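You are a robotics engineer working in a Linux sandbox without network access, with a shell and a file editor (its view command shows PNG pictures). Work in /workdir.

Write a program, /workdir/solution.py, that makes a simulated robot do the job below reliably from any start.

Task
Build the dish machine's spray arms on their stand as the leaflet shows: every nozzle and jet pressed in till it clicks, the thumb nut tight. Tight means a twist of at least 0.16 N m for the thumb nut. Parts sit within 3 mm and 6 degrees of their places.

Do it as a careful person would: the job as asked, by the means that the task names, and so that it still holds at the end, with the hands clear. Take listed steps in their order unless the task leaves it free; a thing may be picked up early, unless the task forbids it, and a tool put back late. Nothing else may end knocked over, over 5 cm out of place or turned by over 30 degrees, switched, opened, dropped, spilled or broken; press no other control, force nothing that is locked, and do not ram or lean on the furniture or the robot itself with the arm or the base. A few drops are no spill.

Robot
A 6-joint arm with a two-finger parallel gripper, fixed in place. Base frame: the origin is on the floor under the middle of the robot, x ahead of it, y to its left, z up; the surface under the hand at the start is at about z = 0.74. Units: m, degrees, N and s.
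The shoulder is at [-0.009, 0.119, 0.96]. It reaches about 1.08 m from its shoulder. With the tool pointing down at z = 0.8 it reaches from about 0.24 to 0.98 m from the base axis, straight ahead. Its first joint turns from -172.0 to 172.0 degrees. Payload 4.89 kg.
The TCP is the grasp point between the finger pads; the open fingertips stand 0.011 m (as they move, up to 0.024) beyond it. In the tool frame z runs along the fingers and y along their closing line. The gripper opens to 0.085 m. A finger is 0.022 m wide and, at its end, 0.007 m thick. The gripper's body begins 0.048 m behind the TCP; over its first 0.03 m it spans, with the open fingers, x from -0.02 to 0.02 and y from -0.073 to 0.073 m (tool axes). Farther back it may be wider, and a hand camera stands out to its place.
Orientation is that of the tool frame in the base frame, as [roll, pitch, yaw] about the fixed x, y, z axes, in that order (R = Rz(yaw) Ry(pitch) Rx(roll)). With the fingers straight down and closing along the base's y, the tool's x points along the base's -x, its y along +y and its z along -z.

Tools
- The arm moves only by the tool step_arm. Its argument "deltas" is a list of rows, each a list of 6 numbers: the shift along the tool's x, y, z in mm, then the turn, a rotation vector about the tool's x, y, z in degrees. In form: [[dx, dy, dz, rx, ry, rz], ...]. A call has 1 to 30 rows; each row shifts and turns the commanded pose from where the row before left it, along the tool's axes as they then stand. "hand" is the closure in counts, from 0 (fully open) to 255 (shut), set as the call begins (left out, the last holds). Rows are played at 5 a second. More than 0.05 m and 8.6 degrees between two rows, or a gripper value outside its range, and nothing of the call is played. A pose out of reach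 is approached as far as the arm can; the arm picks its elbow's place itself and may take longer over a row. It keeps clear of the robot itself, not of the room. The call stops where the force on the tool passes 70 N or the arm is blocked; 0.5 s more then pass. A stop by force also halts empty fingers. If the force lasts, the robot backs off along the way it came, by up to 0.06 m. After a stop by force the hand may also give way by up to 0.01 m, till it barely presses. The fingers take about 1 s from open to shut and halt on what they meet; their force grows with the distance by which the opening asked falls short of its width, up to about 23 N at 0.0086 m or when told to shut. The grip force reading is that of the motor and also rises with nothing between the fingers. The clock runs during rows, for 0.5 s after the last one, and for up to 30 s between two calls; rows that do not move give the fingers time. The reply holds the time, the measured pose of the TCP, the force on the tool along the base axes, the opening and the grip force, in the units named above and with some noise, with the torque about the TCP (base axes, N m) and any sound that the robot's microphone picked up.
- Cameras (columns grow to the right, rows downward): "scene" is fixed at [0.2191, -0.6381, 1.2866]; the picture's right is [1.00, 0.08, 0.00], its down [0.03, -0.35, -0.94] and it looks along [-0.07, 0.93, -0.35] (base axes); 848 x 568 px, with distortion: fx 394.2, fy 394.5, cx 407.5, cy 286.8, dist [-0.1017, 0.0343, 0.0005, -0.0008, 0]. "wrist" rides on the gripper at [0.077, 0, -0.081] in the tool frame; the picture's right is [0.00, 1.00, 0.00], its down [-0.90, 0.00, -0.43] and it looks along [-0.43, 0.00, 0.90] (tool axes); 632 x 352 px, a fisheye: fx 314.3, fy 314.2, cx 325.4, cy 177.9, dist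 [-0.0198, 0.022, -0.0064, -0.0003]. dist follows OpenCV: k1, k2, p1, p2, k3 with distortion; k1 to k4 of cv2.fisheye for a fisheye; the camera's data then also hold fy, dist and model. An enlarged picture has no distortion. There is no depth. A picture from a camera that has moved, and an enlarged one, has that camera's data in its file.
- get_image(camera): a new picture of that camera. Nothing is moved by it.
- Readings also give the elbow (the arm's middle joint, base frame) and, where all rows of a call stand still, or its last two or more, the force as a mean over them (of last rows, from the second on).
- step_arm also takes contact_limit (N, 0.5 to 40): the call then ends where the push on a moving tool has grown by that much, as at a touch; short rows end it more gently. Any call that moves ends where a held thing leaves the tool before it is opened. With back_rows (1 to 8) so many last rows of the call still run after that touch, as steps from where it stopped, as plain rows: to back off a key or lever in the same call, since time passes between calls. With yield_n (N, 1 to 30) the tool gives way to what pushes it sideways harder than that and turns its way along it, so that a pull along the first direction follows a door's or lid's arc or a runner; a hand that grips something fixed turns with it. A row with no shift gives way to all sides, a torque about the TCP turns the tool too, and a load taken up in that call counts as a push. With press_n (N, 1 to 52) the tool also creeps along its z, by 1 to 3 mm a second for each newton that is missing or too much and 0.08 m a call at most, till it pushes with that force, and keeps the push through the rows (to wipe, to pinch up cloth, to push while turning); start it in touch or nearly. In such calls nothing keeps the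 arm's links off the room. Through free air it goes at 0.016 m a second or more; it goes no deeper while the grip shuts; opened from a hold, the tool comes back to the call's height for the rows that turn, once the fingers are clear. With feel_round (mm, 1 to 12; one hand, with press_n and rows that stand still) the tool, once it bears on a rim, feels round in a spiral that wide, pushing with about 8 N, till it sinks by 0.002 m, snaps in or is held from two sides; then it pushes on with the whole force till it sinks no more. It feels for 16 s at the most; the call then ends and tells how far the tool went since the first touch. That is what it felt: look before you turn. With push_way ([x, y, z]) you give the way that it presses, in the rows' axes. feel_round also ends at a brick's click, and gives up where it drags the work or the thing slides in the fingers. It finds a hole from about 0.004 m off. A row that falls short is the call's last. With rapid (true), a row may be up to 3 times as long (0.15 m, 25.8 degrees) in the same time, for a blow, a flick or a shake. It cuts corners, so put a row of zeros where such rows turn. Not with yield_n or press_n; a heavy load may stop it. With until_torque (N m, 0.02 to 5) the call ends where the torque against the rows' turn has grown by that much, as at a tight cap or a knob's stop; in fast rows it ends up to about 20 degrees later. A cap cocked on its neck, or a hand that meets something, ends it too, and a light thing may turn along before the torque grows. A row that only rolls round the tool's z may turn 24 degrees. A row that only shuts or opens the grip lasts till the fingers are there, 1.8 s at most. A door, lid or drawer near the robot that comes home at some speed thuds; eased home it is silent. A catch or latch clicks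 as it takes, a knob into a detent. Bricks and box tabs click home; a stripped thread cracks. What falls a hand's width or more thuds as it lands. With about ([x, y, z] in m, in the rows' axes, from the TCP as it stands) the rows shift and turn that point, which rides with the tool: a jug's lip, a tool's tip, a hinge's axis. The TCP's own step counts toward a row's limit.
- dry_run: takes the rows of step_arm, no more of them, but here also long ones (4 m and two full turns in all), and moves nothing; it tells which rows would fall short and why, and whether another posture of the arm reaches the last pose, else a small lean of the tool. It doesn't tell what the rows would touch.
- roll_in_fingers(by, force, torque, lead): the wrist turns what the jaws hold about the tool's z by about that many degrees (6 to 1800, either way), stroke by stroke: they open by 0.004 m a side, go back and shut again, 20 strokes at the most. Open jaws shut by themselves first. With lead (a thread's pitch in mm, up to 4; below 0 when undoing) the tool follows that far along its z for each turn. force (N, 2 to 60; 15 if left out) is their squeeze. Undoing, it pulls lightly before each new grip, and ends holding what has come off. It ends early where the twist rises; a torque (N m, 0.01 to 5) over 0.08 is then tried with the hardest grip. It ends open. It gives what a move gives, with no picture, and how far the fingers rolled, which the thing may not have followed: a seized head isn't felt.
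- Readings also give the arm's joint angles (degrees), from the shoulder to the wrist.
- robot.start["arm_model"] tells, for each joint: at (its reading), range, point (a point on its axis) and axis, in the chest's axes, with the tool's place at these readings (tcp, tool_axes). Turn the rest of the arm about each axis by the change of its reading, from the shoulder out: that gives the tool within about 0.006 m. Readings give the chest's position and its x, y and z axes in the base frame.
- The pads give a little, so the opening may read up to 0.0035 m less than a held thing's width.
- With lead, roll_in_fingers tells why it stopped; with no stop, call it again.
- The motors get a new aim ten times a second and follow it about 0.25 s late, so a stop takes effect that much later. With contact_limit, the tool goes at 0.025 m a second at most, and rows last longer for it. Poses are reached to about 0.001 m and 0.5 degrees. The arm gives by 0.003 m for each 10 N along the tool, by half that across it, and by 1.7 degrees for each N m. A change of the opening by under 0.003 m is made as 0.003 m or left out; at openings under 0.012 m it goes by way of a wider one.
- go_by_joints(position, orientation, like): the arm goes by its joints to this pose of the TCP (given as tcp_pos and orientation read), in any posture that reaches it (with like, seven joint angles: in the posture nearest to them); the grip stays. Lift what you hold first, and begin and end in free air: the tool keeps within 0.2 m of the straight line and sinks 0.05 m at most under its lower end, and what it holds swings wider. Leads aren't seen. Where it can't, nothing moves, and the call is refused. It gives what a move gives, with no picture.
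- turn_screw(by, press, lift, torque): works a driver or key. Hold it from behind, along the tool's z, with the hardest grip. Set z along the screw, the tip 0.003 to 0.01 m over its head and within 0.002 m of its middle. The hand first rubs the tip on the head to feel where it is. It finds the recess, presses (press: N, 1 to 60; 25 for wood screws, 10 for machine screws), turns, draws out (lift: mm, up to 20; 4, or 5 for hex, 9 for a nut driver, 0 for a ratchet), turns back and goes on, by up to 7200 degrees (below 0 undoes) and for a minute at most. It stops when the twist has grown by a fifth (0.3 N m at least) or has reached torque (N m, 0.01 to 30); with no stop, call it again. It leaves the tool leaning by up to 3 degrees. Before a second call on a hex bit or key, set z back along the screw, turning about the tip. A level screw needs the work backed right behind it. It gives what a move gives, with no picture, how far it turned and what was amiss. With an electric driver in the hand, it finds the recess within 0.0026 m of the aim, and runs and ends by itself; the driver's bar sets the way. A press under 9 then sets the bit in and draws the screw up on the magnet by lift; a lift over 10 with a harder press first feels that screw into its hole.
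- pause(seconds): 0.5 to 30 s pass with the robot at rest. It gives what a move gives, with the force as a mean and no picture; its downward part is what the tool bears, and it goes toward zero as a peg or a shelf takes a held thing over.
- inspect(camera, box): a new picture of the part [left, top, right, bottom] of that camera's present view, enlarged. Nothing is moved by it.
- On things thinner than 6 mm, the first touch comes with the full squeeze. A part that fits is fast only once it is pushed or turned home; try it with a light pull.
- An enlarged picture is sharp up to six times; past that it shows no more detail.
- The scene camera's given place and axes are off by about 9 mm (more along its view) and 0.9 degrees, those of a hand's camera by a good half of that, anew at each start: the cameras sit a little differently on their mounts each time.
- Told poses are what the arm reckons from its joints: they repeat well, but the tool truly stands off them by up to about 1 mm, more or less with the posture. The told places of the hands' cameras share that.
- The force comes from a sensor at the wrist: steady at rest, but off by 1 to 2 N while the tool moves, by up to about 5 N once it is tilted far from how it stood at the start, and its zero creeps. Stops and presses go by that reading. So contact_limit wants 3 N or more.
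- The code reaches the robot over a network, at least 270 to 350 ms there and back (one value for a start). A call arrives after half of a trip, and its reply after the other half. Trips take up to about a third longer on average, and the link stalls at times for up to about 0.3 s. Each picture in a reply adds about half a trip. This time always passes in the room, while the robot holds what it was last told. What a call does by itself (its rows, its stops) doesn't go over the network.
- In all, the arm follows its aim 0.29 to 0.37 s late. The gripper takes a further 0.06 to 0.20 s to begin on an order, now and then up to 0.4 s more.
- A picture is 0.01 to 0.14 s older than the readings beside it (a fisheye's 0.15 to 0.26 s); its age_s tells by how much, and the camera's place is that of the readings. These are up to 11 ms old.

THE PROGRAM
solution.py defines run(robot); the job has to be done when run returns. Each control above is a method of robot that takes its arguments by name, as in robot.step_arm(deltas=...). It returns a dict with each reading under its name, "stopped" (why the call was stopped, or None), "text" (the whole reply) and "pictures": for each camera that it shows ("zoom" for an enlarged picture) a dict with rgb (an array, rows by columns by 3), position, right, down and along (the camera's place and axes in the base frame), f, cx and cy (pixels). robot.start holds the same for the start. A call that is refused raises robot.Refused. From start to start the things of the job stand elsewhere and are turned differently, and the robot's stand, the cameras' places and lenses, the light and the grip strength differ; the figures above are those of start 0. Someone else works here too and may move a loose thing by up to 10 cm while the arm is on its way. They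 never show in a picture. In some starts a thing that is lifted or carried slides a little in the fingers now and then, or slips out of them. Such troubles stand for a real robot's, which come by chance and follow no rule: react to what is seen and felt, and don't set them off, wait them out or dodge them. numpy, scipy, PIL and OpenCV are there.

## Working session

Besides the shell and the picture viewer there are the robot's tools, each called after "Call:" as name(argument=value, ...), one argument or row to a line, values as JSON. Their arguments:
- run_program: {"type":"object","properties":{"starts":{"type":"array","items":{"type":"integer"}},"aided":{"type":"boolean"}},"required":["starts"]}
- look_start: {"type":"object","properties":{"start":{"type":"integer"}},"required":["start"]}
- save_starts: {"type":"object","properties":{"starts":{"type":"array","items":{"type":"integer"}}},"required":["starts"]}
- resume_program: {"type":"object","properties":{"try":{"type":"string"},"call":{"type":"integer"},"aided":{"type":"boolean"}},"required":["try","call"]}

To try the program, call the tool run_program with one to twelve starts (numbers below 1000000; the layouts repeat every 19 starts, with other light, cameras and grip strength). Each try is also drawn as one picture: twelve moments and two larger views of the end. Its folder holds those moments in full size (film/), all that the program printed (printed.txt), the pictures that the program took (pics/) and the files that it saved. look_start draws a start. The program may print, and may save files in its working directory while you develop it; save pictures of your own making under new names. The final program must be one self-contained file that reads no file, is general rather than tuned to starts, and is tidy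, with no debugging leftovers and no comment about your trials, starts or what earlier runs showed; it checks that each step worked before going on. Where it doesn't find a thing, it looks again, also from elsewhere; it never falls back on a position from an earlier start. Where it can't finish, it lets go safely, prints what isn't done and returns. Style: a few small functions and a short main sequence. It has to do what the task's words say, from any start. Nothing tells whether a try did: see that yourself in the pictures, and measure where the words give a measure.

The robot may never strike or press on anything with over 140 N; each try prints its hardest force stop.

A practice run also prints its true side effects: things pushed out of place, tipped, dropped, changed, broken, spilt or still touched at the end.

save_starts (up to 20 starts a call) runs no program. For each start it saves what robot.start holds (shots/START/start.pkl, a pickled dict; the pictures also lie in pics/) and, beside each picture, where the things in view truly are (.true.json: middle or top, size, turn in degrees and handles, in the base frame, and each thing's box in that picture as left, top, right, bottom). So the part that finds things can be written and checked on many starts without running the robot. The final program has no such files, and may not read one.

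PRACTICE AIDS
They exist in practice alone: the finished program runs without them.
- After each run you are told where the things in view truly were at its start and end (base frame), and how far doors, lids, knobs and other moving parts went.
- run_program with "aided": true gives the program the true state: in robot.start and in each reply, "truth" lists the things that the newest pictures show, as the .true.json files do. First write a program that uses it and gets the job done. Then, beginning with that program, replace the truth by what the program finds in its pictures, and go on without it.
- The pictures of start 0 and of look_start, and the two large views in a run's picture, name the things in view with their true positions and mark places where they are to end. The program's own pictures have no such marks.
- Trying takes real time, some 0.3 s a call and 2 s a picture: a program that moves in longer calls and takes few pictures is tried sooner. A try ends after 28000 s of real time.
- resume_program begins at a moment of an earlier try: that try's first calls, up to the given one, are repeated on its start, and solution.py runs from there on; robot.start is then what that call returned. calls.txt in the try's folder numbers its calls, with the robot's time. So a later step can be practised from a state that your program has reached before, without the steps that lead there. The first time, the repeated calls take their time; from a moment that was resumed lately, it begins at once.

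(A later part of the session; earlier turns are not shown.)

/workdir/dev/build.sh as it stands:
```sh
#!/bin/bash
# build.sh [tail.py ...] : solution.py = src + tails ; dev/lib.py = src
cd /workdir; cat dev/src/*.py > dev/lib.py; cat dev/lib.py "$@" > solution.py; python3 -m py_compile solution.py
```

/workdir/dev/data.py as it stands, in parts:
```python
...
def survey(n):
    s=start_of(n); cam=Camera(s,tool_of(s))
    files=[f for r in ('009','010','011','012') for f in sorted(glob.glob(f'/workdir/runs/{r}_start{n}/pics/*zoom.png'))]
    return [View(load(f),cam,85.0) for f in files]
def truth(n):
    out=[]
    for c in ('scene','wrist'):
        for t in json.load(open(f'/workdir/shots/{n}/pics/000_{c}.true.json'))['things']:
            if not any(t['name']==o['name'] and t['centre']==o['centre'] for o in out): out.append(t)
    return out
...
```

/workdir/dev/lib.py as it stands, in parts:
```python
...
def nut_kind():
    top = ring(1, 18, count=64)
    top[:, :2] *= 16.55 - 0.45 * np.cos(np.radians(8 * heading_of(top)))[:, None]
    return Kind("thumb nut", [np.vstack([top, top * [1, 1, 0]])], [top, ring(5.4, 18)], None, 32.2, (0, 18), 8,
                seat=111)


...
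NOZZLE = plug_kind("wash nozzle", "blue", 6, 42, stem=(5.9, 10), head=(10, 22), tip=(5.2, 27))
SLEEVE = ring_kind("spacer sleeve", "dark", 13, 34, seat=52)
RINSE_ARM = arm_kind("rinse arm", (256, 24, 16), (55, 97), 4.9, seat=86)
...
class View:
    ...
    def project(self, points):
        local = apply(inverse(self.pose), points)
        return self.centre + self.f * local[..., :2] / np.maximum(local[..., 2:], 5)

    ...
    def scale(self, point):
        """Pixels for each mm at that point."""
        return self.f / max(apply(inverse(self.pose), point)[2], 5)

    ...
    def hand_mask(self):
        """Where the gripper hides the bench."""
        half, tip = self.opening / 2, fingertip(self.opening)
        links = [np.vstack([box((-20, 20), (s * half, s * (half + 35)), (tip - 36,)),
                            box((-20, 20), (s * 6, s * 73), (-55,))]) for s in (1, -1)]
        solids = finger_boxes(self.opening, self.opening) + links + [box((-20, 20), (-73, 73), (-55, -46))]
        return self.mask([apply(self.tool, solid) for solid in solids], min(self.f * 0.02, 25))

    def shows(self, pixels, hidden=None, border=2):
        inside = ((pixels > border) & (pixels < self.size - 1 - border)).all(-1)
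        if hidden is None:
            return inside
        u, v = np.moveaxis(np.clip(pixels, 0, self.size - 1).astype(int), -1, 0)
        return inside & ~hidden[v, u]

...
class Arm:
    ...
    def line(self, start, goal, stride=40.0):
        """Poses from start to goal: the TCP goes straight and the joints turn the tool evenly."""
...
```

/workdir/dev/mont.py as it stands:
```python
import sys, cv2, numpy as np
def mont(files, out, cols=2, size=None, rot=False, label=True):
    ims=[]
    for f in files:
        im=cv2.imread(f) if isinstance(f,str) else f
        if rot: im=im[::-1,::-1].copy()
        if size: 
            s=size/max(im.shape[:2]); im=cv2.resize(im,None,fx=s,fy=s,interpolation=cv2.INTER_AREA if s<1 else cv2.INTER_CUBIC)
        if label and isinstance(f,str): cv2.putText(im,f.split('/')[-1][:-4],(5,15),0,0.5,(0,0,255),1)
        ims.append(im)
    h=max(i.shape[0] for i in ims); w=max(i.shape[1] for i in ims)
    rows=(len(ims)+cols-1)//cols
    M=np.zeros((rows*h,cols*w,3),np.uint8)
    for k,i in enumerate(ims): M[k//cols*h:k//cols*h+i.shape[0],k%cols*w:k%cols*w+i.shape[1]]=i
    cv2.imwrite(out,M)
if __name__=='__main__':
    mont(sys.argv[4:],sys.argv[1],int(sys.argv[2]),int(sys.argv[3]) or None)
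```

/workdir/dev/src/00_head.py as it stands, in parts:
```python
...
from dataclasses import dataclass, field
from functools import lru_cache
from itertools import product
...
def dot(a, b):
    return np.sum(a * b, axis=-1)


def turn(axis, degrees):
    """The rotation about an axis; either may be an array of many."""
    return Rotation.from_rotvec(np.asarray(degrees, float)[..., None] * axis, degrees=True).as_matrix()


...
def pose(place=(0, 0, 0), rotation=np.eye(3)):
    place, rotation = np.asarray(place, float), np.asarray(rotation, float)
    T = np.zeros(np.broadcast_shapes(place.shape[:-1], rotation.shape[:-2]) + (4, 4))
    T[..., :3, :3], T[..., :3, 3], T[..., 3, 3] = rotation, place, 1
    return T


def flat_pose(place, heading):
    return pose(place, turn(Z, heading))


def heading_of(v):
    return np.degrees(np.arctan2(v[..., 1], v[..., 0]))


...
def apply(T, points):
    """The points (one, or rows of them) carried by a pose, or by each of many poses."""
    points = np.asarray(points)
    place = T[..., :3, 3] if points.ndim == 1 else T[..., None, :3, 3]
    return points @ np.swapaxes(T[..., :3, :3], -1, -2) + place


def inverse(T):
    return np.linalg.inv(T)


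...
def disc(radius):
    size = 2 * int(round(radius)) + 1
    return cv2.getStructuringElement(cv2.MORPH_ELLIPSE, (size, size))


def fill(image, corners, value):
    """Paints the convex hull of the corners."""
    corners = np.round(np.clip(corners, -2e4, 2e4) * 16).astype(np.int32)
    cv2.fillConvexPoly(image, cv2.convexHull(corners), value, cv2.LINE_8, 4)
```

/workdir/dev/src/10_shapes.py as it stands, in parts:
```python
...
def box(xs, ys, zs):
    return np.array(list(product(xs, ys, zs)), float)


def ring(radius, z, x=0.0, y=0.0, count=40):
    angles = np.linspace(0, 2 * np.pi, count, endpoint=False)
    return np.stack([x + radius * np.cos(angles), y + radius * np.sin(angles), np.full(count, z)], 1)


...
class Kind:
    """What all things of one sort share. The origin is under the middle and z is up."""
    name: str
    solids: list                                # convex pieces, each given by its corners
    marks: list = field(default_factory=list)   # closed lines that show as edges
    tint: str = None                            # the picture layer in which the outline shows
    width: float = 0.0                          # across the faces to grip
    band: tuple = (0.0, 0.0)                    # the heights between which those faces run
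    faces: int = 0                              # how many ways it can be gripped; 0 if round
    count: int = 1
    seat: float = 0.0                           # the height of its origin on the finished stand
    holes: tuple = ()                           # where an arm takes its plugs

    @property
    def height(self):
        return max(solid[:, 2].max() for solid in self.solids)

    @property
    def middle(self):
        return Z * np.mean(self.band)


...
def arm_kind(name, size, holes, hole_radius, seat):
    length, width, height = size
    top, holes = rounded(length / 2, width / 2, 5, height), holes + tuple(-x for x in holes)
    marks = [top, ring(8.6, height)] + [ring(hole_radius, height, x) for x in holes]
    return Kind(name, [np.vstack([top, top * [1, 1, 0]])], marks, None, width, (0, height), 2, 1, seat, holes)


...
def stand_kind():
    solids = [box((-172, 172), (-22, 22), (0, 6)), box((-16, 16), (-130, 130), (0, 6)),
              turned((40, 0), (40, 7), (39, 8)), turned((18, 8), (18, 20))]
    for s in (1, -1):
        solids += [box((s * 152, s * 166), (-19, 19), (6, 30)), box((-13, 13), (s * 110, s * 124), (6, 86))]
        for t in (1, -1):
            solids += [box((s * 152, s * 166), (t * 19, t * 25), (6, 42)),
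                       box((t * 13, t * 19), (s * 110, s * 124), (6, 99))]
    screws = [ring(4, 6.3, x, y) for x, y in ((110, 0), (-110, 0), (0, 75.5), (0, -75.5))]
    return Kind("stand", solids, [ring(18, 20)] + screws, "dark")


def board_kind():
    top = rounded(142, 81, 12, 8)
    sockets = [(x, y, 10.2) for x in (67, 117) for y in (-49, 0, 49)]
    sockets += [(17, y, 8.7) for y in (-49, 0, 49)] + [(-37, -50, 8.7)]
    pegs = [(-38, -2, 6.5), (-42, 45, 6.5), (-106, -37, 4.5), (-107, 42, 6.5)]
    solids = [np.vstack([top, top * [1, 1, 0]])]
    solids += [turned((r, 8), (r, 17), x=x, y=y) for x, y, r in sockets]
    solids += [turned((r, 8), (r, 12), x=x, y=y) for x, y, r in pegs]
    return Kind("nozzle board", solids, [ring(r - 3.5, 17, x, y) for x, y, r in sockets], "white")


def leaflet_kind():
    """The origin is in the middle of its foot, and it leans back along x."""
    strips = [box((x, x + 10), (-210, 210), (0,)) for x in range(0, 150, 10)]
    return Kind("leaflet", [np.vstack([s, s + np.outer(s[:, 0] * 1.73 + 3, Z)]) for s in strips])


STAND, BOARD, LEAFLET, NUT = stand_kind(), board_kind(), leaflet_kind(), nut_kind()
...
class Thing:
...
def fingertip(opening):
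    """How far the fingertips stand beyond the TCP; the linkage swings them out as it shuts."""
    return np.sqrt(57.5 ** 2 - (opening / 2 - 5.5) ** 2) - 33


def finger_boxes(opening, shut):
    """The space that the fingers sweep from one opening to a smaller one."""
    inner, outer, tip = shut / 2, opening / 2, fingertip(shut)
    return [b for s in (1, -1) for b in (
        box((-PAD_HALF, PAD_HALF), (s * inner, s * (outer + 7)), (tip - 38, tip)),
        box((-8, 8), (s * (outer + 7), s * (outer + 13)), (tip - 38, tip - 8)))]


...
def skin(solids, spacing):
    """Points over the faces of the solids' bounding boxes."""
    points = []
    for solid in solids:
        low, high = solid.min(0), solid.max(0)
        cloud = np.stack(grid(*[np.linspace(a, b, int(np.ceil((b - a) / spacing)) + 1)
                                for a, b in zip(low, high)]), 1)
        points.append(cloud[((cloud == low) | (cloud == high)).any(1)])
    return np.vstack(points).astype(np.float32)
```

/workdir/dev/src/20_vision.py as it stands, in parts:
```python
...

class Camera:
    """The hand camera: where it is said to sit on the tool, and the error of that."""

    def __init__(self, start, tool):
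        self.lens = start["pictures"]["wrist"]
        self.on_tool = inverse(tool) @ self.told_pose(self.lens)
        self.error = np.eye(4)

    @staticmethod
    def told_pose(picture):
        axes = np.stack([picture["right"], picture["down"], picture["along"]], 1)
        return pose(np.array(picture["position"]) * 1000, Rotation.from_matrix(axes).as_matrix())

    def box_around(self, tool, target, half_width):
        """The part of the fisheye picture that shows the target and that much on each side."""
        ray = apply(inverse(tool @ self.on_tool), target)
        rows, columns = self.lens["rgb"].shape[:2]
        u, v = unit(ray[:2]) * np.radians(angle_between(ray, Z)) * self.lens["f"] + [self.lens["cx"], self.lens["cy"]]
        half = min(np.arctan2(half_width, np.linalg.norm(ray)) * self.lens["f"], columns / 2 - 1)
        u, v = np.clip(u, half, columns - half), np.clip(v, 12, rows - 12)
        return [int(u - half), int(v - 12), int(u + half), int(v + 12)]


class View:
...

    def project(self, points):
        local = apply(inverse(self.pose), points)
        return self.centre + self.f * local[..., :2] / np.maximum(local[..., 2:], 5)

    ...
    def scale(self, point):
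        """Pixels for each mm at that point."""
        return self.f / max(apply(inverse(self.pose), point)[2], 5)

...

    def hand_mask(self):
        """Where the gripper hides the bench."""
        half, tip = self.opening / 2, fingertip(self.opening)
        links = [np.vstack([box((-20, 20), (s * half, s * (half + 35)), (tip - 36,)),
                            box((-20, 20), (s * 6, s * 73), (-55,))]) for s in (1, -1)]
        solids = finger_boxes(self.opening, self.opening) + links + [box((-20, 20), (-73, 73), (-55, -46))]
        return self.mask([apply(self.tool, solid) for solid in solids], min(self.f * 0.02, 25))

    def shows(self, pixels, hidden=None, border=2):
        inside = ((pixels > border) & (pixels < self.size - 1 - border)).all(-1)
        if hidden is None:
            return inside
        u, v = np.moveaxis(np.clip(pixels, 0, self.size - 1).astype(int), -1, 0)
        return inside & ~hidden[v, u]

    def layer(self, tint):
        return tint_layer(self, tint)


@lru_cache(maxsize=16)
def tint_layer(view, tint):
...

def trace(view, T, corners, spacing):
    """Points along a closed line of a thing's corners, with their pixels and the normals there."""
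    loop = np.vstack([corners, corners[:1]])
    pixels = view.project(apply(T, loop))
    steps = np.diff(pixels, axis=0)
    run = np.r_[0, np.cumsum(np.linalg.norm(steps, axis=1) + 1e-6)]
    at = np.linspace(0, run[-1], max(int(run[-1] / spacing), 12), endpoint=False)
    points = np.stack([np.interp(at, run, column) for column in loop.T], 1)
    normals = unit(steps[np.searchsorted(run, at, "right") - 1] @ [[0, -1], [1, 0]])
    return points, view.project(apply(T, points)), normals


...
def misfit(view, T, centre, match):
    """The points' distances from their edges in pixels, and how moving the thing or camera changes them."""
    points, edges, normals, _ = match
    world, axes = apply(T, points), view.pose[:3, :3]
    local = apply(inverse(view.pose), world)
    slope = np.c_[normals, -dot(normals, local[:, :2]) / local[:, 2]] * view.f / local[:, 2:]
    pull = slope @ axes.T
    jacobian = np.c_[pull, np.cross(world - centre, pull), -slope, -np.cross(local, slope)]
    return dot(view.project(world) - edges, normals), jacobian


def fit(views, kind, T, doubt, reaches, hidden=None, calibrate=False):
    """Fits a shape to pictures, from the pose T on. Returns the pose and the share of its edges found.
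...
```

View /workdir/v/a.png

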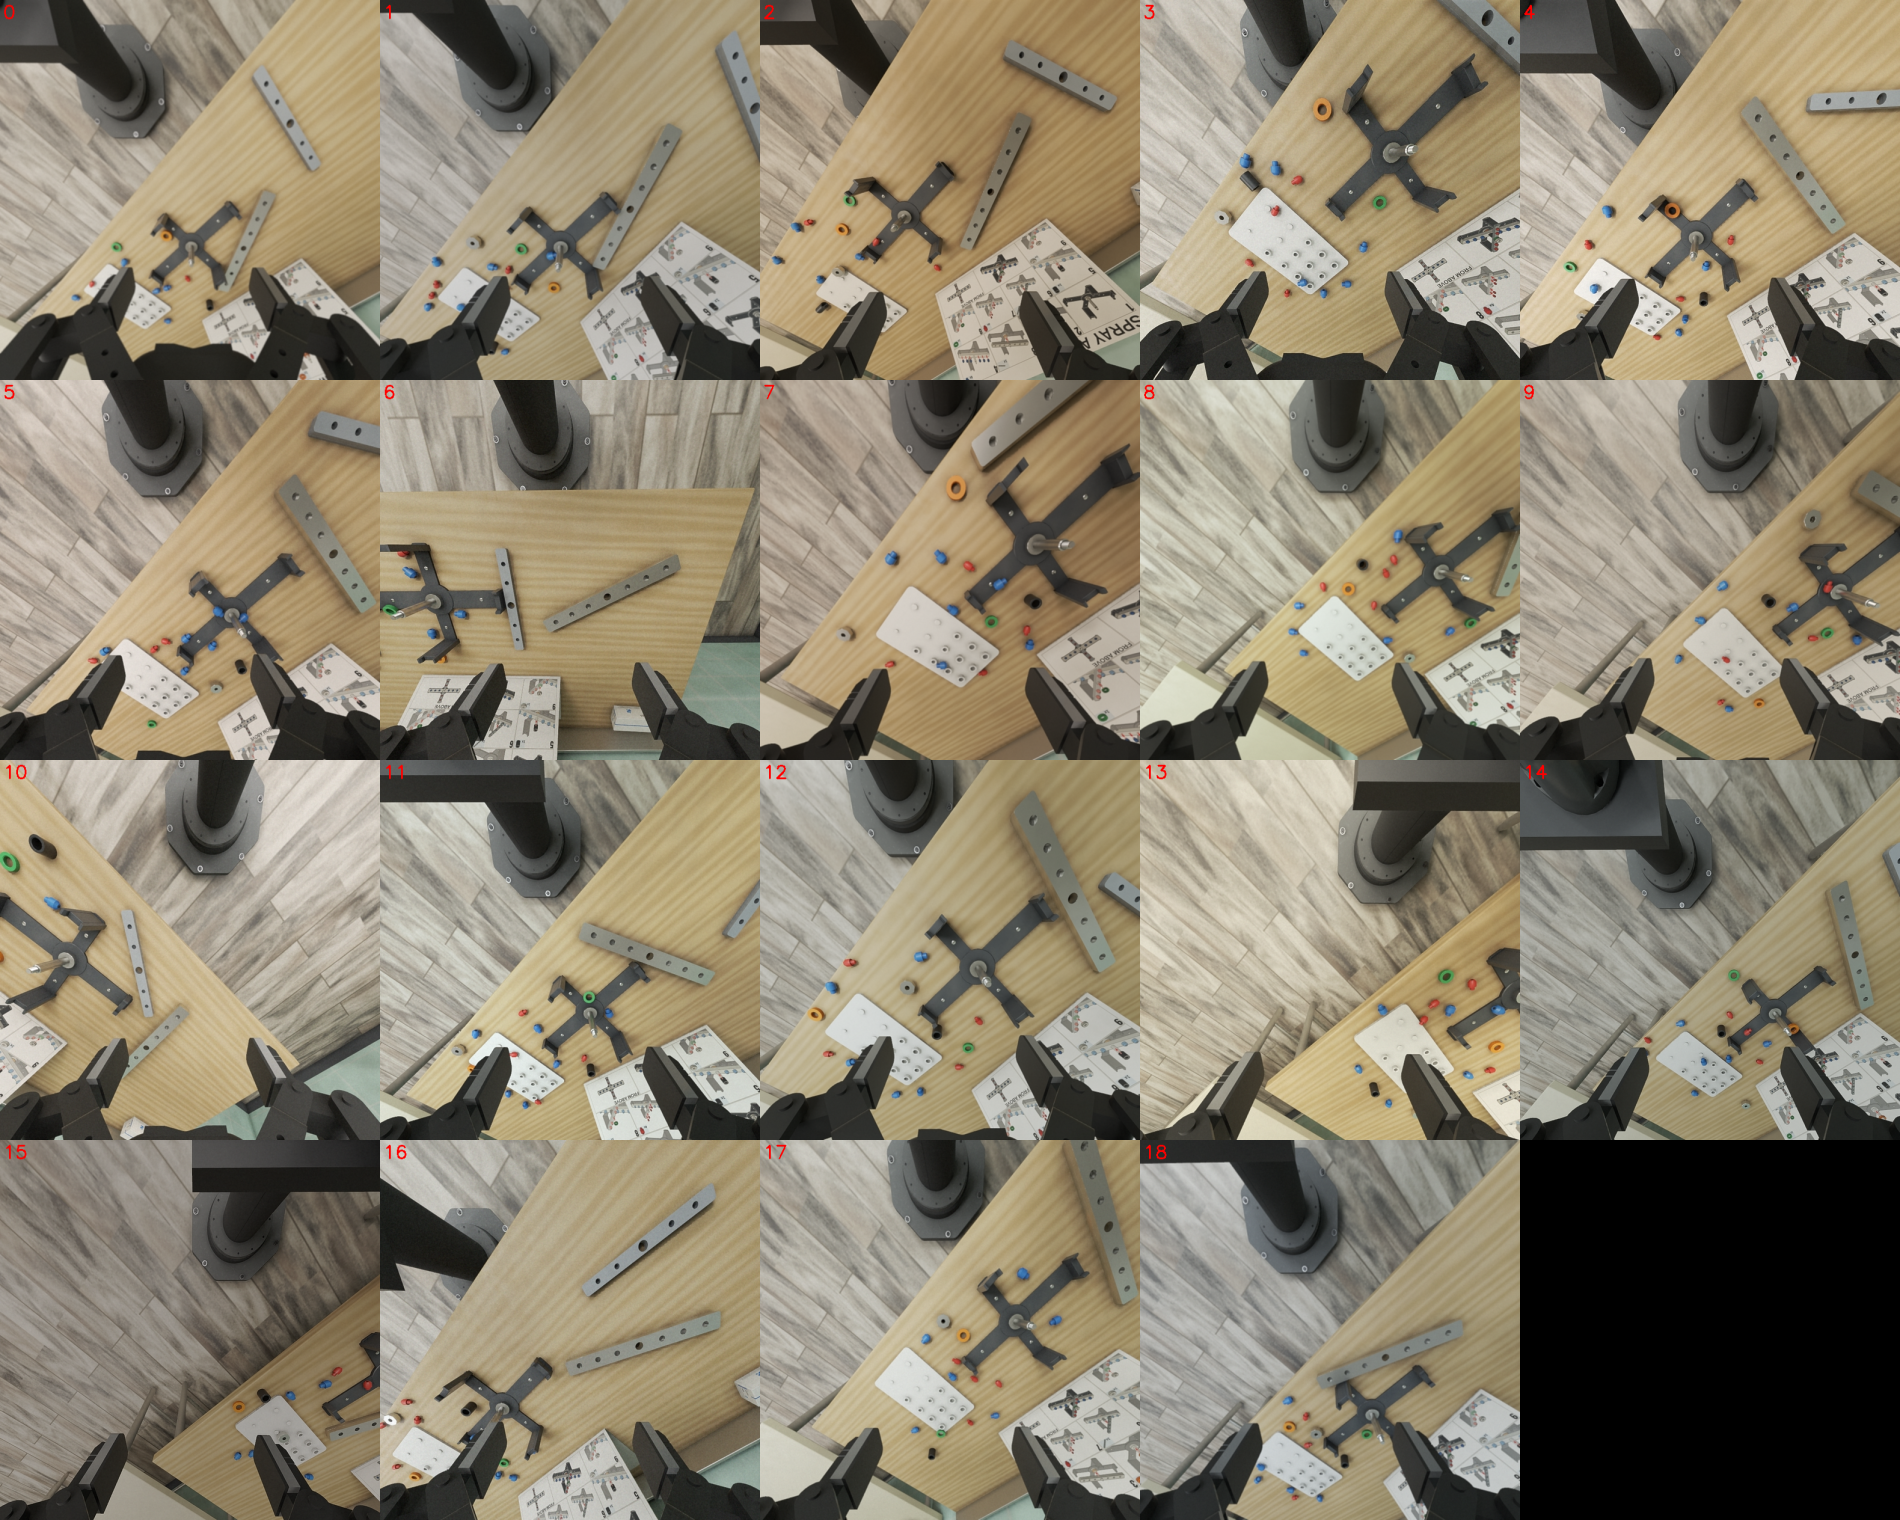

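```bash
cd /workdir && cat > /tmp/a.py <<'EOF'
import sys; sys.path.insert(0,'/workdir/dev')
from data import *
def woodcol(rgb):
    px=cv2.blur(rgb,(7,7)).reshape(-1,3).astype(np.float32)+4
    px=px[px[:,1]>60]
    b=np.log(px[:,1]/px[:,2])
    return np.median(px[b>np.percentile(b,96)-0.1],0)
ims=[]
for n in range(19):
    vs=survey(n); w=woodcol(vs[0].rgb)
    print(n,np.round(w),np.round(np.log([w[0]/w[1],w[1]/w[2]]),2), [tuple(np.round(woodcol(v.rgb)).astype(int).tolist()) for v in vs[6:10:1]])
    if n in (2,7,8,15,9,16):
        for v in (vs[8],vs[9]) if n!=15 else (vs[6],vs[7]):
            f=cv2.GaussianBlur(v.rgb.astype(np.float32),(0,0),0.9)*np.array([185,160,112])/w
            b=np.log((f[...,1]+4)/(f[...,2]+4))
            ims+= [np.clip(f,0,255).astype(np.uint8)[...,::-1].copy(), cv2.applyColorMap(np.clip(b*400+30,0,255).astype(np.uint8),cv2.COLORMAP_JET)]
mont(ims,'/workdir/v/a.png',6,320)
EOF
python3 /tmp/a.py
```

```text
0 [186. 164. 122.] [0.13 0.3 ] [(177, 156, 115), (176, 154, 112), (176, 154, 113), (170, 148, 106)]
1 [170. 154. 120.] [0.1  0.25] [(168, 153, 120), (179, 162, 124), (183, 166, 130), (185, 166, 127)]
2 [166. 139.  95.] [0.18 0.38] [(181, 153, 105), (161, 135, 91), (186, 157, 108), (177, 148, 101)]
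3 [170. 151. 110.] [0.12 0.32] [(179, 160, 118), (181, 162, 121), (179, 159, 118), (184, 165, 120)]
4 [193. 171. 127.] [0.12 0.3 ] [(183, 162, 119), (200, 176, 128), (211, 186, 138), (202, 177, 130)]
5 [178. 153. 112.] [0.15 0.31] [(188, 163, 123), (190, 165, 124), (180, 156, 116), (176, 153, 112)]
6 [173. 153. 113.] [0.12 0.3 ] [(172, 152, 112), (175, 154, 111), (184, 163, 120), (173, 152, 108)]
7 [160. 133.  93.] [0.18 0.36] [(162, 137, 96), (179, 152, 108), (159, 134, 95), (176, 149, 104)]
8 [176. 156. 109.] [0.12 0.36] [(169, 151, 106), (179, 162, 114), (174, 155, 109), (187, 169, 119)]
9 [168. 147. 106.] [0.13 0.33] [(210, 186, 139), (188, 166, 124), (164, 143, 105), (196, 173, 129)]
10 [195. 175. 133.] [0.11 0.27] [(204, 182, 139), (202, 178, 133), (191, 171, 131), (170, 151, 112)]
11 [186. 168. 123.] [0.1  0.31] [(170, 154, 114), (174, 158, 116), (166, 150, 111), (176, 159, 116)]
12 [166. 150. 110.] [0.1  0.31] [(189, 174, 134), (200, 185, 141), (192, 175, 133), (187, 170, 127)]
13 [194. 170. 119.] [0.13 0.36] [(182, 159, 109), (189, 165, 113), (174, 152, 103), (164, 142, 95)]
14 [160. 148. 113.] [0.08 0.27] [(165, 153, 118), (162, 150, 115), (168, 155, 119), (154, 141, 105)]
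15 [141. 122.  89.] [0.14 0.32] [(128, 110, 79), (122, 103, 72), (132, 114, 82), (132, 112, 79)]
16 [173. 157. 120.] [0.1  0.27] [(182, 164, 126), (175, 158, 121), (185, 167, 128), (171, 154, 114)]
17 [169. 152. 111.] [0.11 0.31] [(181, 164, 124), (189, 173, 132), (184, 166, 125), (181, 163, 121)]
18 [167. 154. 120.] [0.08 0.25] [(166, 152, 121), (191, 176, 141), (165, 151, 119), (180, 166, 128)]
```

View /workdir/v/a.png

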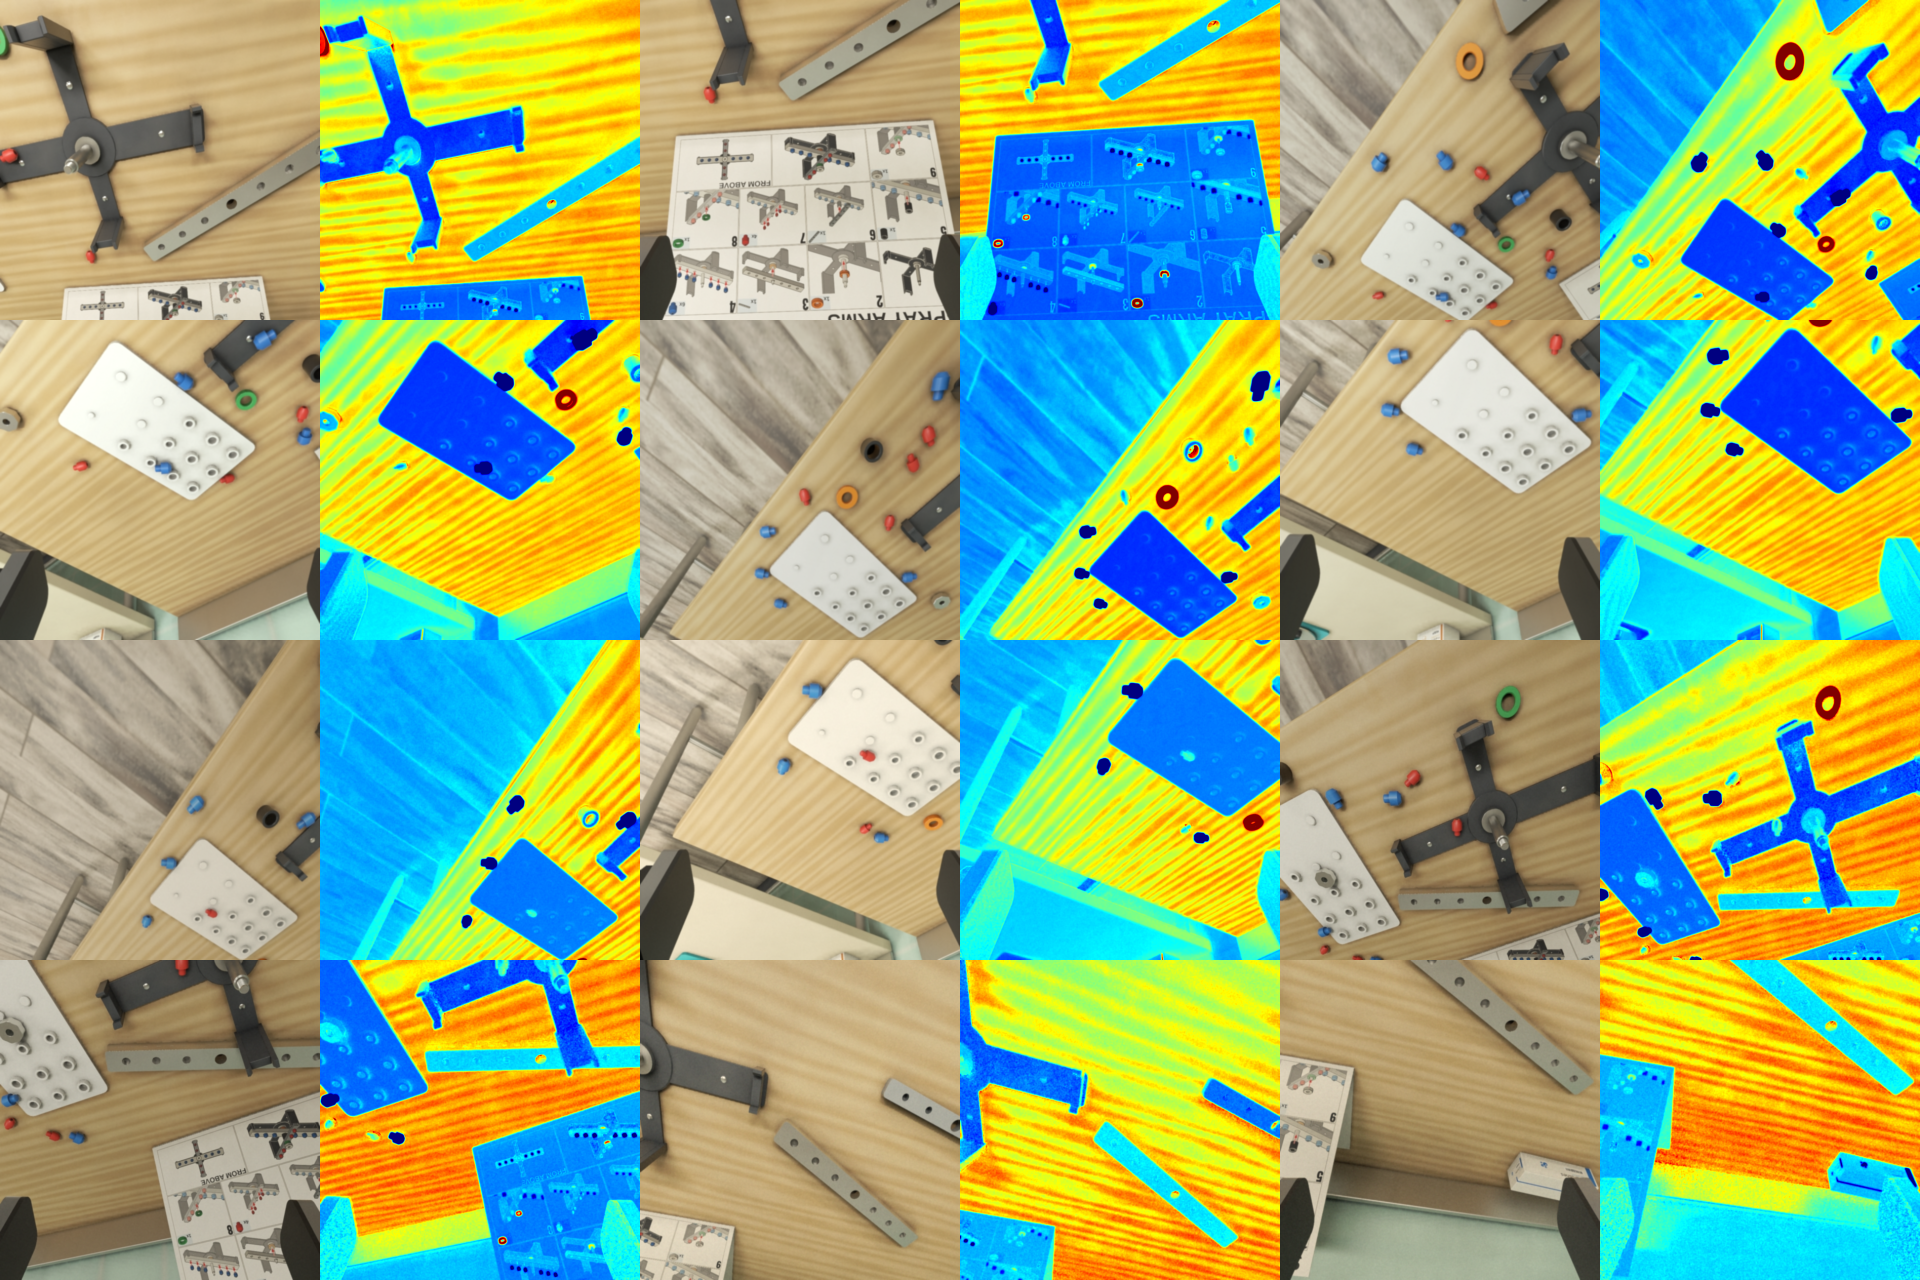

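```bash
cd /workdir && cat > /tmp/a.py <<'EOF'
import sys; sys.path.insert(0,'/workdir/dev')
from data import *
def woodcol(rgb):
    px=cv2.blur(rgb,(7,7)).reshape(-1,3).astype(np.float32)+4
    px=px[px[:,1]>60]
    b=np.log(px[:,1]/px[:,2])
    return np.median(px[b>np.percentile(b,96)-0.1],0)
from collections import defaultdict
S=defaultdict(list); crops=defaultdict(list)
for n in range(19):
    vs=survey(n); w=woodcol(vs[0].rgb)
    for v in vs[2:]:
        f=cv2.GaussianBlur(v.rgb.astype(np.float32),(0,0),0.9)*np.array([185,160,112])/w
        hm=v.hand_mask()
        for t in truth(n):
            if 'arm' in t['name']: continue
            c=np.array(t['centre'])*1000; p=v.project(c)
            if not v.shows(p,hm,30): continue
            r=int(v.scale(c)*22); u,vv=p.astype(int)
            if min(u,vv)<r or max(u,vv)>631-r: continue
            cr=f[vv-r:vv+r,u-r:u+r]
            S[t['name']].append(cr.reshape(-1,3)[::3])
            crops[t['name']].append(cv2.resize(np.clip(cr,0,255).astype(np.uint8)[...,::-1],(80,80),interpolation=cv2.INTER_CUBIC))
ims=[]
for k,v in S.items():
    p=np.vstack(v)+4; a=np.log(p[:,0]/p[:,1]); b=np.log(p[:,1]/p[:,2])
    H=np.histogram2d(b,a,bins=160,range=[[-0.8,1.2],[-0.8,1.2]])[0]
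    im=cv2.resize(cv2.applyColorMap(np.clip(np.log1p(H)*40,0,255).astype(np.uint8),cv2.COLORMAP_JET),(320,320),interpolation=0)
    for t in np.arange(-0.8,1.2,0.2):
        x=int((t+0.8)*160+.5); c=(255,255,255) if abs(t)<.01 else (110,110,110); cv2.line(im,(x,0),(x,319),c); cv2.line(im,(0,x),(319,x),c)
    ims.append(cv2.putText(im,k,(5,15),0,.5,(255,255,255)))
top=np.hstack(ims)
rng=np.random.default_rng(0)
rows=[np.hstack([crops[k][i] for i in rng.permutation(len(crops[k]))[:24]]) for k in crops]+[np.hstack([crops[k][i] for i in rng.permutation(len(crops[k]))[:24]]) for k in ('thumb nut','spacer sleeve')]
cv2.imwrite('/workdir/v/a.png',np.vstack([top]+rows))
EOF
python3 /tmp/a.py
```

```text
(no output)
```

View /workdir/v/a.png

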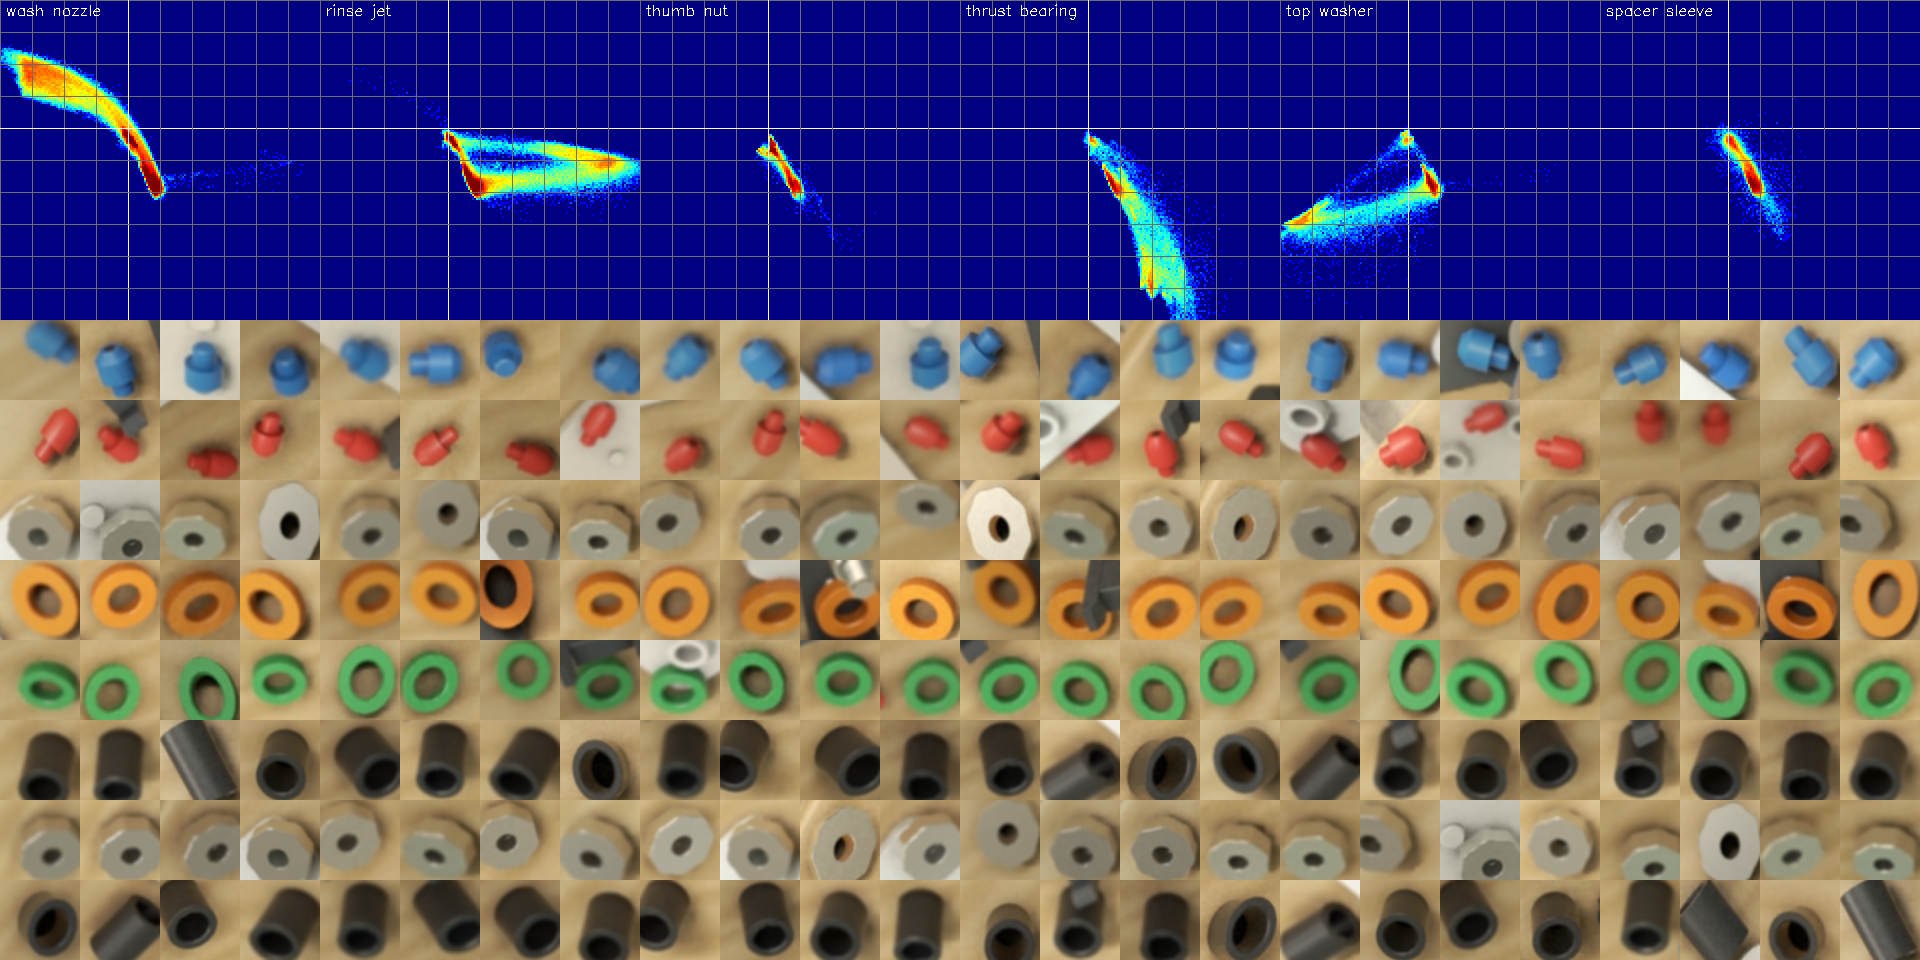

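```bash
cd /workdir && python3 - <<'EOF'
p='dev/src/20_vision.py'
s=open(p).read()
s=s.replace('''        self.error = np.eye(4)

''','''        self.error, self.gain = np.eye(4), np.ones(3)

    def balance(self, view):
        """Sets the colour gains so that the bench, the yellowest large thing in view, gets a set colour."""
        colours = cv2.blur(view.rgb, (7, 7)).reshape(-1, 3) + 4.0
        colours = colours[colours[:, 1] > 60]
        yellow = np.log(colours[:, 1] / colours[:, 2])
        self.gain = WOOD_COLOUR / np.median(colours[yellow > np.percentile(yellow, 96) - 0.1], 0)
        tint_layer.cache_clear()

''')
s=s.replace('''class Camera:''','''WOOD_COLOUR = np.array([185.0, 160.0, 112.0])


class Camera:''')
a=s.index('    def hand_mask(self):'); b=s.index('    def shows(')
s=s[:a]+'''    @cached_property
    def hand(self):
        """Where the gripper hides the bench."""
        half, tip = self.opening / 2, fingertip(self.opening)
        links = [np.vstack([box((-20, 20), (s * half, s * (half + 35)), (tip - 36,)),
                            box((-20, 20), (s * 6, s * 73), (-55,))]) for s in (1, -1)]
        solids = finger_boxes(self.opening, self.opening) + links + [box((-20, 20), (-73, 73), (-55, -46))]
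        return self.mask([apply(self.tool, solid) for solid in solids], min(self.f * 0.02, 25))

    def cover(self, things, z):
        """Where the gripper or one of the things hides what lies at the height z."""
        solids = [np.c_[solid[:, :2], np.maximum(solid[:, 2], z)]
                  for thing in things for solid in thing.solids if solid[:, 2].max() > z]
        return self.hand | self.mask(solids, 1 + self.f / 400)

'''+s[b:]
s=s.replace('''        for solid in solids:
            fill(image, self.project(solid), 1)
''','''        for solid in solids:
            if (apply(self.from_base, solid)[:, 2] > 5).any():
                fill(image, self.project(solid), 1)
''')
s=s.replace('''    def project(self, points):
        local = apply(inverse(self.pose), points)''','''    @property
    def from_base(self):
        return inverse(self.pose)

    def project(self, points):
        local = apply(self.from_base, points)''')
s=s.replace("max(apply(inverse(self.pose), point)[2], 5)","max(apply(self.from_base, point)[2], 5)").replace("local = apply(inverse(view.pose), world)","local = apply(view.from_base, world)")
a=s.index('@lru_cache'); b=s.index('def trace(')
s=s[:a]+'''    def stain(self, tint):
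        """Which pixels have that tint."""
        red, green, blue = cv2.split(self.layer("log"))
        return {"blue": lambda: blue - red > 0.3,
                "red": lambda: (red - green > 0.5) & (green - blue < 0.45),
                "green": lambda: (green - red > 0.22) & (green - blue > 0.22),
                "orange": lambda: (red - blue > 0.85) & (green - blue > 0.55) & (red > np.log(110)),
                "dark": lambda: np.maximum(red, blue) < np.log(105)}[tint]()


@lru_cache(maxsize=24)
def tint_layer(view, tint):
    """The picture as a layer that is high on things of one tint; "log" keeps all three colours."""
    rgb = cv2.GaussianBlur((view.rgb * view.camera.gain).astype(np.float32), (0, 0), 0.9)
    red, green, blue = cv2.split(rgb)
    return {"log": lambda: np.log(rgb + 12), "blue": lambda: (blue - red) / 120, "red": lambda: (red - green) / 100,
            "green": lambda: (green - red) / 90, "orange": lambda: (red - blue - 0.4 * green) / 100,
            "dark": lambda: -np.sqrt(red + green) / 5, "white": lambda: blue / 100,
            "wood": lambda: np.clip((np.log((green + 4) / (blue + 4)) - 0.21) / 0.04, -1, 1)}[tint]()


'''+s[b:]
open(p,'w').write(s)
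p='dev/src/00_head.py'
s=open(p).read()
s=s.replace("from functools import lru_cache","from functools import cached_property, lru_cache")
open(p,'w').write(s)
p='dev/src/10_shapes.py'
s=open(p).read()
s=s.replace('''    holes: tuple = ()                           # where an arm takes its plugs
''','''    holes: tuple = ()                           # where an arm takes its plugs
    plate: list = None                          # flat pieces that make up its figure from above
''')
s=s.replace('''(0, height), 2, 1, seat, holes)''','''(0, height), 2, 1, seat, holes,
                [top])''')
s=s.replace('''    return Kind("stand", solids, [ring(18, 20)] + screws, "dark")''','''    return Kind("stand", solids, [ring(18, 20)] + screws, "dark", plate=solids[:3])''')
s=s.replace('''for x, y, r in sockets], "white")''','''for x, y, r in sockets], "white", plate=[top])''')
s=s.replace('''    return Kind("leaflet", [np.vstack([s, s + np.outer(s[:, 0] * 1.73 + 3, Z)]) for s in strips])''','''    sheet = np.array([[0, -210, 2], [0, 210, 2], [148, 210, 258], [148, -210, 258]], float)
    solids = [np.vstack([strip, strip + np.outer(strip[:, 0] * 1.73 + 3, Z)]) for strip in strips]
    return Kind("leaflet", solids, [sheet], plate=[box((0, 40), (-210, 210), (0,))])''')
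open(p,'w').write(s)
EOF
cat > dev/src/30_detect.py <<'EOF'
# ---------------------------------------------------------------- finding things

class Patch:
    """A square of the bench's plane in cells; x runs along the columns and y along the rows."""

    def __init__(self, centre, half, cell):
        self.corner, self.cell, self.count = np.asarray(centre)[:2] - half, cell, int(2 * half / cell) + 1

    def blank(self):
        return np.zeros((self.count, self.count), np.float32)

    def cells(self, points):
        return (points[..., :2] - self.corner) / self.cell

    def points(self, cells, z):
        flat = self.corner + np.asarray(cells) * self.cell
        return np.concatenate([flat, np.full_like(flat[..., :1], z)], -1)

    def read(self, image, points):
        columns, rows = np.moveaxis(np.clip(self.cells(points) + 0.5, 0, self.count - 1).astype(np.int32), -1, 0)
        return image[rows, columns]

    def mask(self, solids):
        image = self.blank()
        for solid in solids:
            fill(image, self.cells(solid), 1)
        return image

    def wood(self, views, things, z):
        """The plane at height z as the views show it: 1 for wood, -1 for anything else, 0 if unseen."""
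        points = self.points(np.indices((self.count, self.count))[::-1].transpose(1, 2, 0), z)
        total, weights = self.blank(), self.blank()
        for view in views:
            pixels = view.project(points).astype(np.float32)
            rays = points - view.pose[:3, 3]
            seen = view.shows(pixels, view.cover(things, z - 25))
            weight = seen * (view.f * rays[..., 2] / dot(rays, rays)) ** 4
            total += weight * cv2.remap(view.layer("wood"), pixels, None, cv2.INTER_LINEAR)
            weights += weight
        return total / (weights + 1e-4)


def figure_matches(wood, patch, kind, headings):
    """For each heading, where the kind's figure best stands out from the wood: (score, cell, heading)."""
    reach = max(np.linalg.norm(piece[:, :2], axis=1).max() for piece in kind.plate)
    stencil = Patch((0, 0), patch.cell * np.ceil((reach + 25) / patch.cell), patch.cell)
    for heading in headings:
        inside = stencil.mask([piece @ turn(Z, heading).T for piece in kind.plate])
        around = cv2.dilate(inside, disc(18 / patch.cell)) - cv2.dilate(inside, disc(5 / patch.cell))
        around *= 1 - stencil.mask([solid @ turn(Z, heading).T * 1.1 for solid in kind.solids if kind is LEAFLET])
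        scores = [cv2.filter2D(wood, -1, part / part.sum(), borderType=cv2.BORDER_CONSTANT) for part in (around, -inside)]
        _, score, _, cell = cv2.minMaxLoc(np.minimum(*scores) + 0.5 * np.maximum(*scores))
        yield score / 1.5, cell, heading


def find_large(views, kind, known, patch, level):
    """Looks for the stand, the board, the leaflet or an arm; returns None if it does not show."""
    top = level + max(piece[:, 2].max() for piece in kind.plate)
    headings = np.arange(0, 360 if kind is LEAFLET else 180, 3)
    score, cell, heading = max(figure_matches(patch.wood(views, known, top), patch, kind, headings))
    if score < 0.45:
        return None
    place = patch.points(cell, level)
    views = [view for view in views if view.shows(view.project(place), border=-300)]
    hidden = [view.cover(known, top) for view in views]
    fits = [fit(views, kind, flat_pose(place, heading + flip), (8, 0.5, 0.1, 4), (8, 4, 2.5), hidden)
            for flip in ((0, 180) if kind is BOARD else (0,))]
    T, support = max(fits, key=lambda result: result[1])
    return Thing(kind, T), score, support
EOF
dev/build.sh; cat > /tmp/a.py <<'EOF'
import sys,time; sys.path.insert(0,'/workdir/dev')
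from data import *
for n in range(19):
    vs=survey(n); vs[0].camera.balance(vs[0]); t=time.time()
    r=find_large(vs[:1],STAND,[],Patch(vs[0].tool[:3,3],700,4),740)
    print(n,'wide',None if r is None else (np.round(r[0].pose[:3,3]),round(heading_of(r[0].pose[:3,0]),1),round(r[1],2),round(r[2],2)),round(time.time()-t,1),end=' ')
    r=find_large(vs[2:],STAND,[],Patch(vs[0].tool[:3,3],700,4),740)
    print('all',None if r is None else (np.round(r[0].pose[:3,3]),round(heading_of(r[0].pose[:3,0]),1),round(r[1],2),round(r[2],2)),round(time.time()-t,1))
EOF
python3 /tmp/a.py 2>&1 | sed 's/np.float64//g;s/array//g'
```

```text
0 wide (([424., 677., 740.]), (54.1), 1.0, (0.03)) 0.8 all (([157., 695., 740.]), (6.1), 1.0, (0.01)) 2.1
1 wide (([315., 398., 740.]), (109.8), 0.9, (0.03)) 0.8 all (([416., 811., 740.]), (109.9), 1.0, (0.03)) 2.2
2 wide (([428., 632., 740.]), (126.6), 1.0, (0.06)) 0.8 all (([380., 651., 740.]), (127.4), 1.0, (0.03)) 2.2
3 wide (([899., 211., 740.]), (61.2), 0.99, (0.07)) 0.7 all (([354., 680., 740.]), (113.3), 1.0, (0.03)) 2.0
4 wide (([743., 264., 740.]), (127.9), 0.88, (0.11)) 0.7 all (([298., 756., 740.]), (164.7), 1.0, (0.03)) 2.0
5 wide (([528., 425., 740.]), (44.2), 0.8, (0.07)) 0.7 all (([276., 664., 740.]), (177.7), 1.0, (0.02)) 2.0
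6 wide (([802., 167., 740.]), (169.0), 0.98, (0.1)) 0.7 all (([672., 349., 740.]), (156.2), 1.0, (0.02)) 1.9
7 wide (([1002.,   28.,  740.]), (122.7), 0.99, (0.07)) 0.7 all (([451., 396., 740.]), (135.9), 1.0, (0.01)) 2.0
8 wide (([952., -99., 740.]), (27.1), 0.99, (0.05)) 0.7 all (([ 904., -142.,  740.]), (21.5), 1.0, (0.02)) 2.0
9 wide (([ 942., -151.,  740.]), (26.8), 0.93, (0.05)) 0.7 all (([ 982., -124.,  740.]), (43.5), 1.0, (0.03)) 2.0
10 wide (([854., -61., 740.]), (142.5), 0.99, (0.03)) 0.7 all (([779., -60., 740.]), (15.3), 1.0, (0.01)) 2.0
11 wide (([284., 403., 740.]), (105.8), 0.91, (0.01)) 0.7 all (([475., 599., 740.]), (146.1), 1.0, (0.03)) 2.0
12 wide (([812., 250., 740.]), (159.1), 0.77, (0.1)) 0.7 all (([296., 621., 740.]), (174.8), 1.0, (0.01)) 1.9
13 wide (([ 786., -224.,  740.]), (77.1), 0.95, (0.06)) 0.7 all (([ 892., -186.,  740.]), (74.5), 1.0, (0.02)) 1.8
14 wide (([372., 516., 740.]), (30.9), 0.81, (0.07)) 0.7 all (([113., 754., 740.]), (8.6), 1.0, (0.01)) 1.9
15 wide (([ 867., -156.,  740.]), (76.2), 0.97, (0.07)) 0.7 all (([ 866., -122.,  740.]), (78.4), 1.0, (0.02)) 1.9
16 wide (([404., 823., 740.]), (60.2), 0.96, (0.08)) 0.7 all (([443., 685., 740.]), (105.3), 1.0, (0.03)) 1.9
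17 wide (([1031.,   68.,  740.]), (146.3), 0.98, (0.06)) 0.7 all (([391., 600., 740.]), (36.3), 1.0, (0.01)) 1.9
18 wide (([522., 507., 740.]), (168.0), 0.87, (0.06)) 0.7 all (([295., 575., 740.]), (159.2), 1.0, (0.01)) 1.9
```

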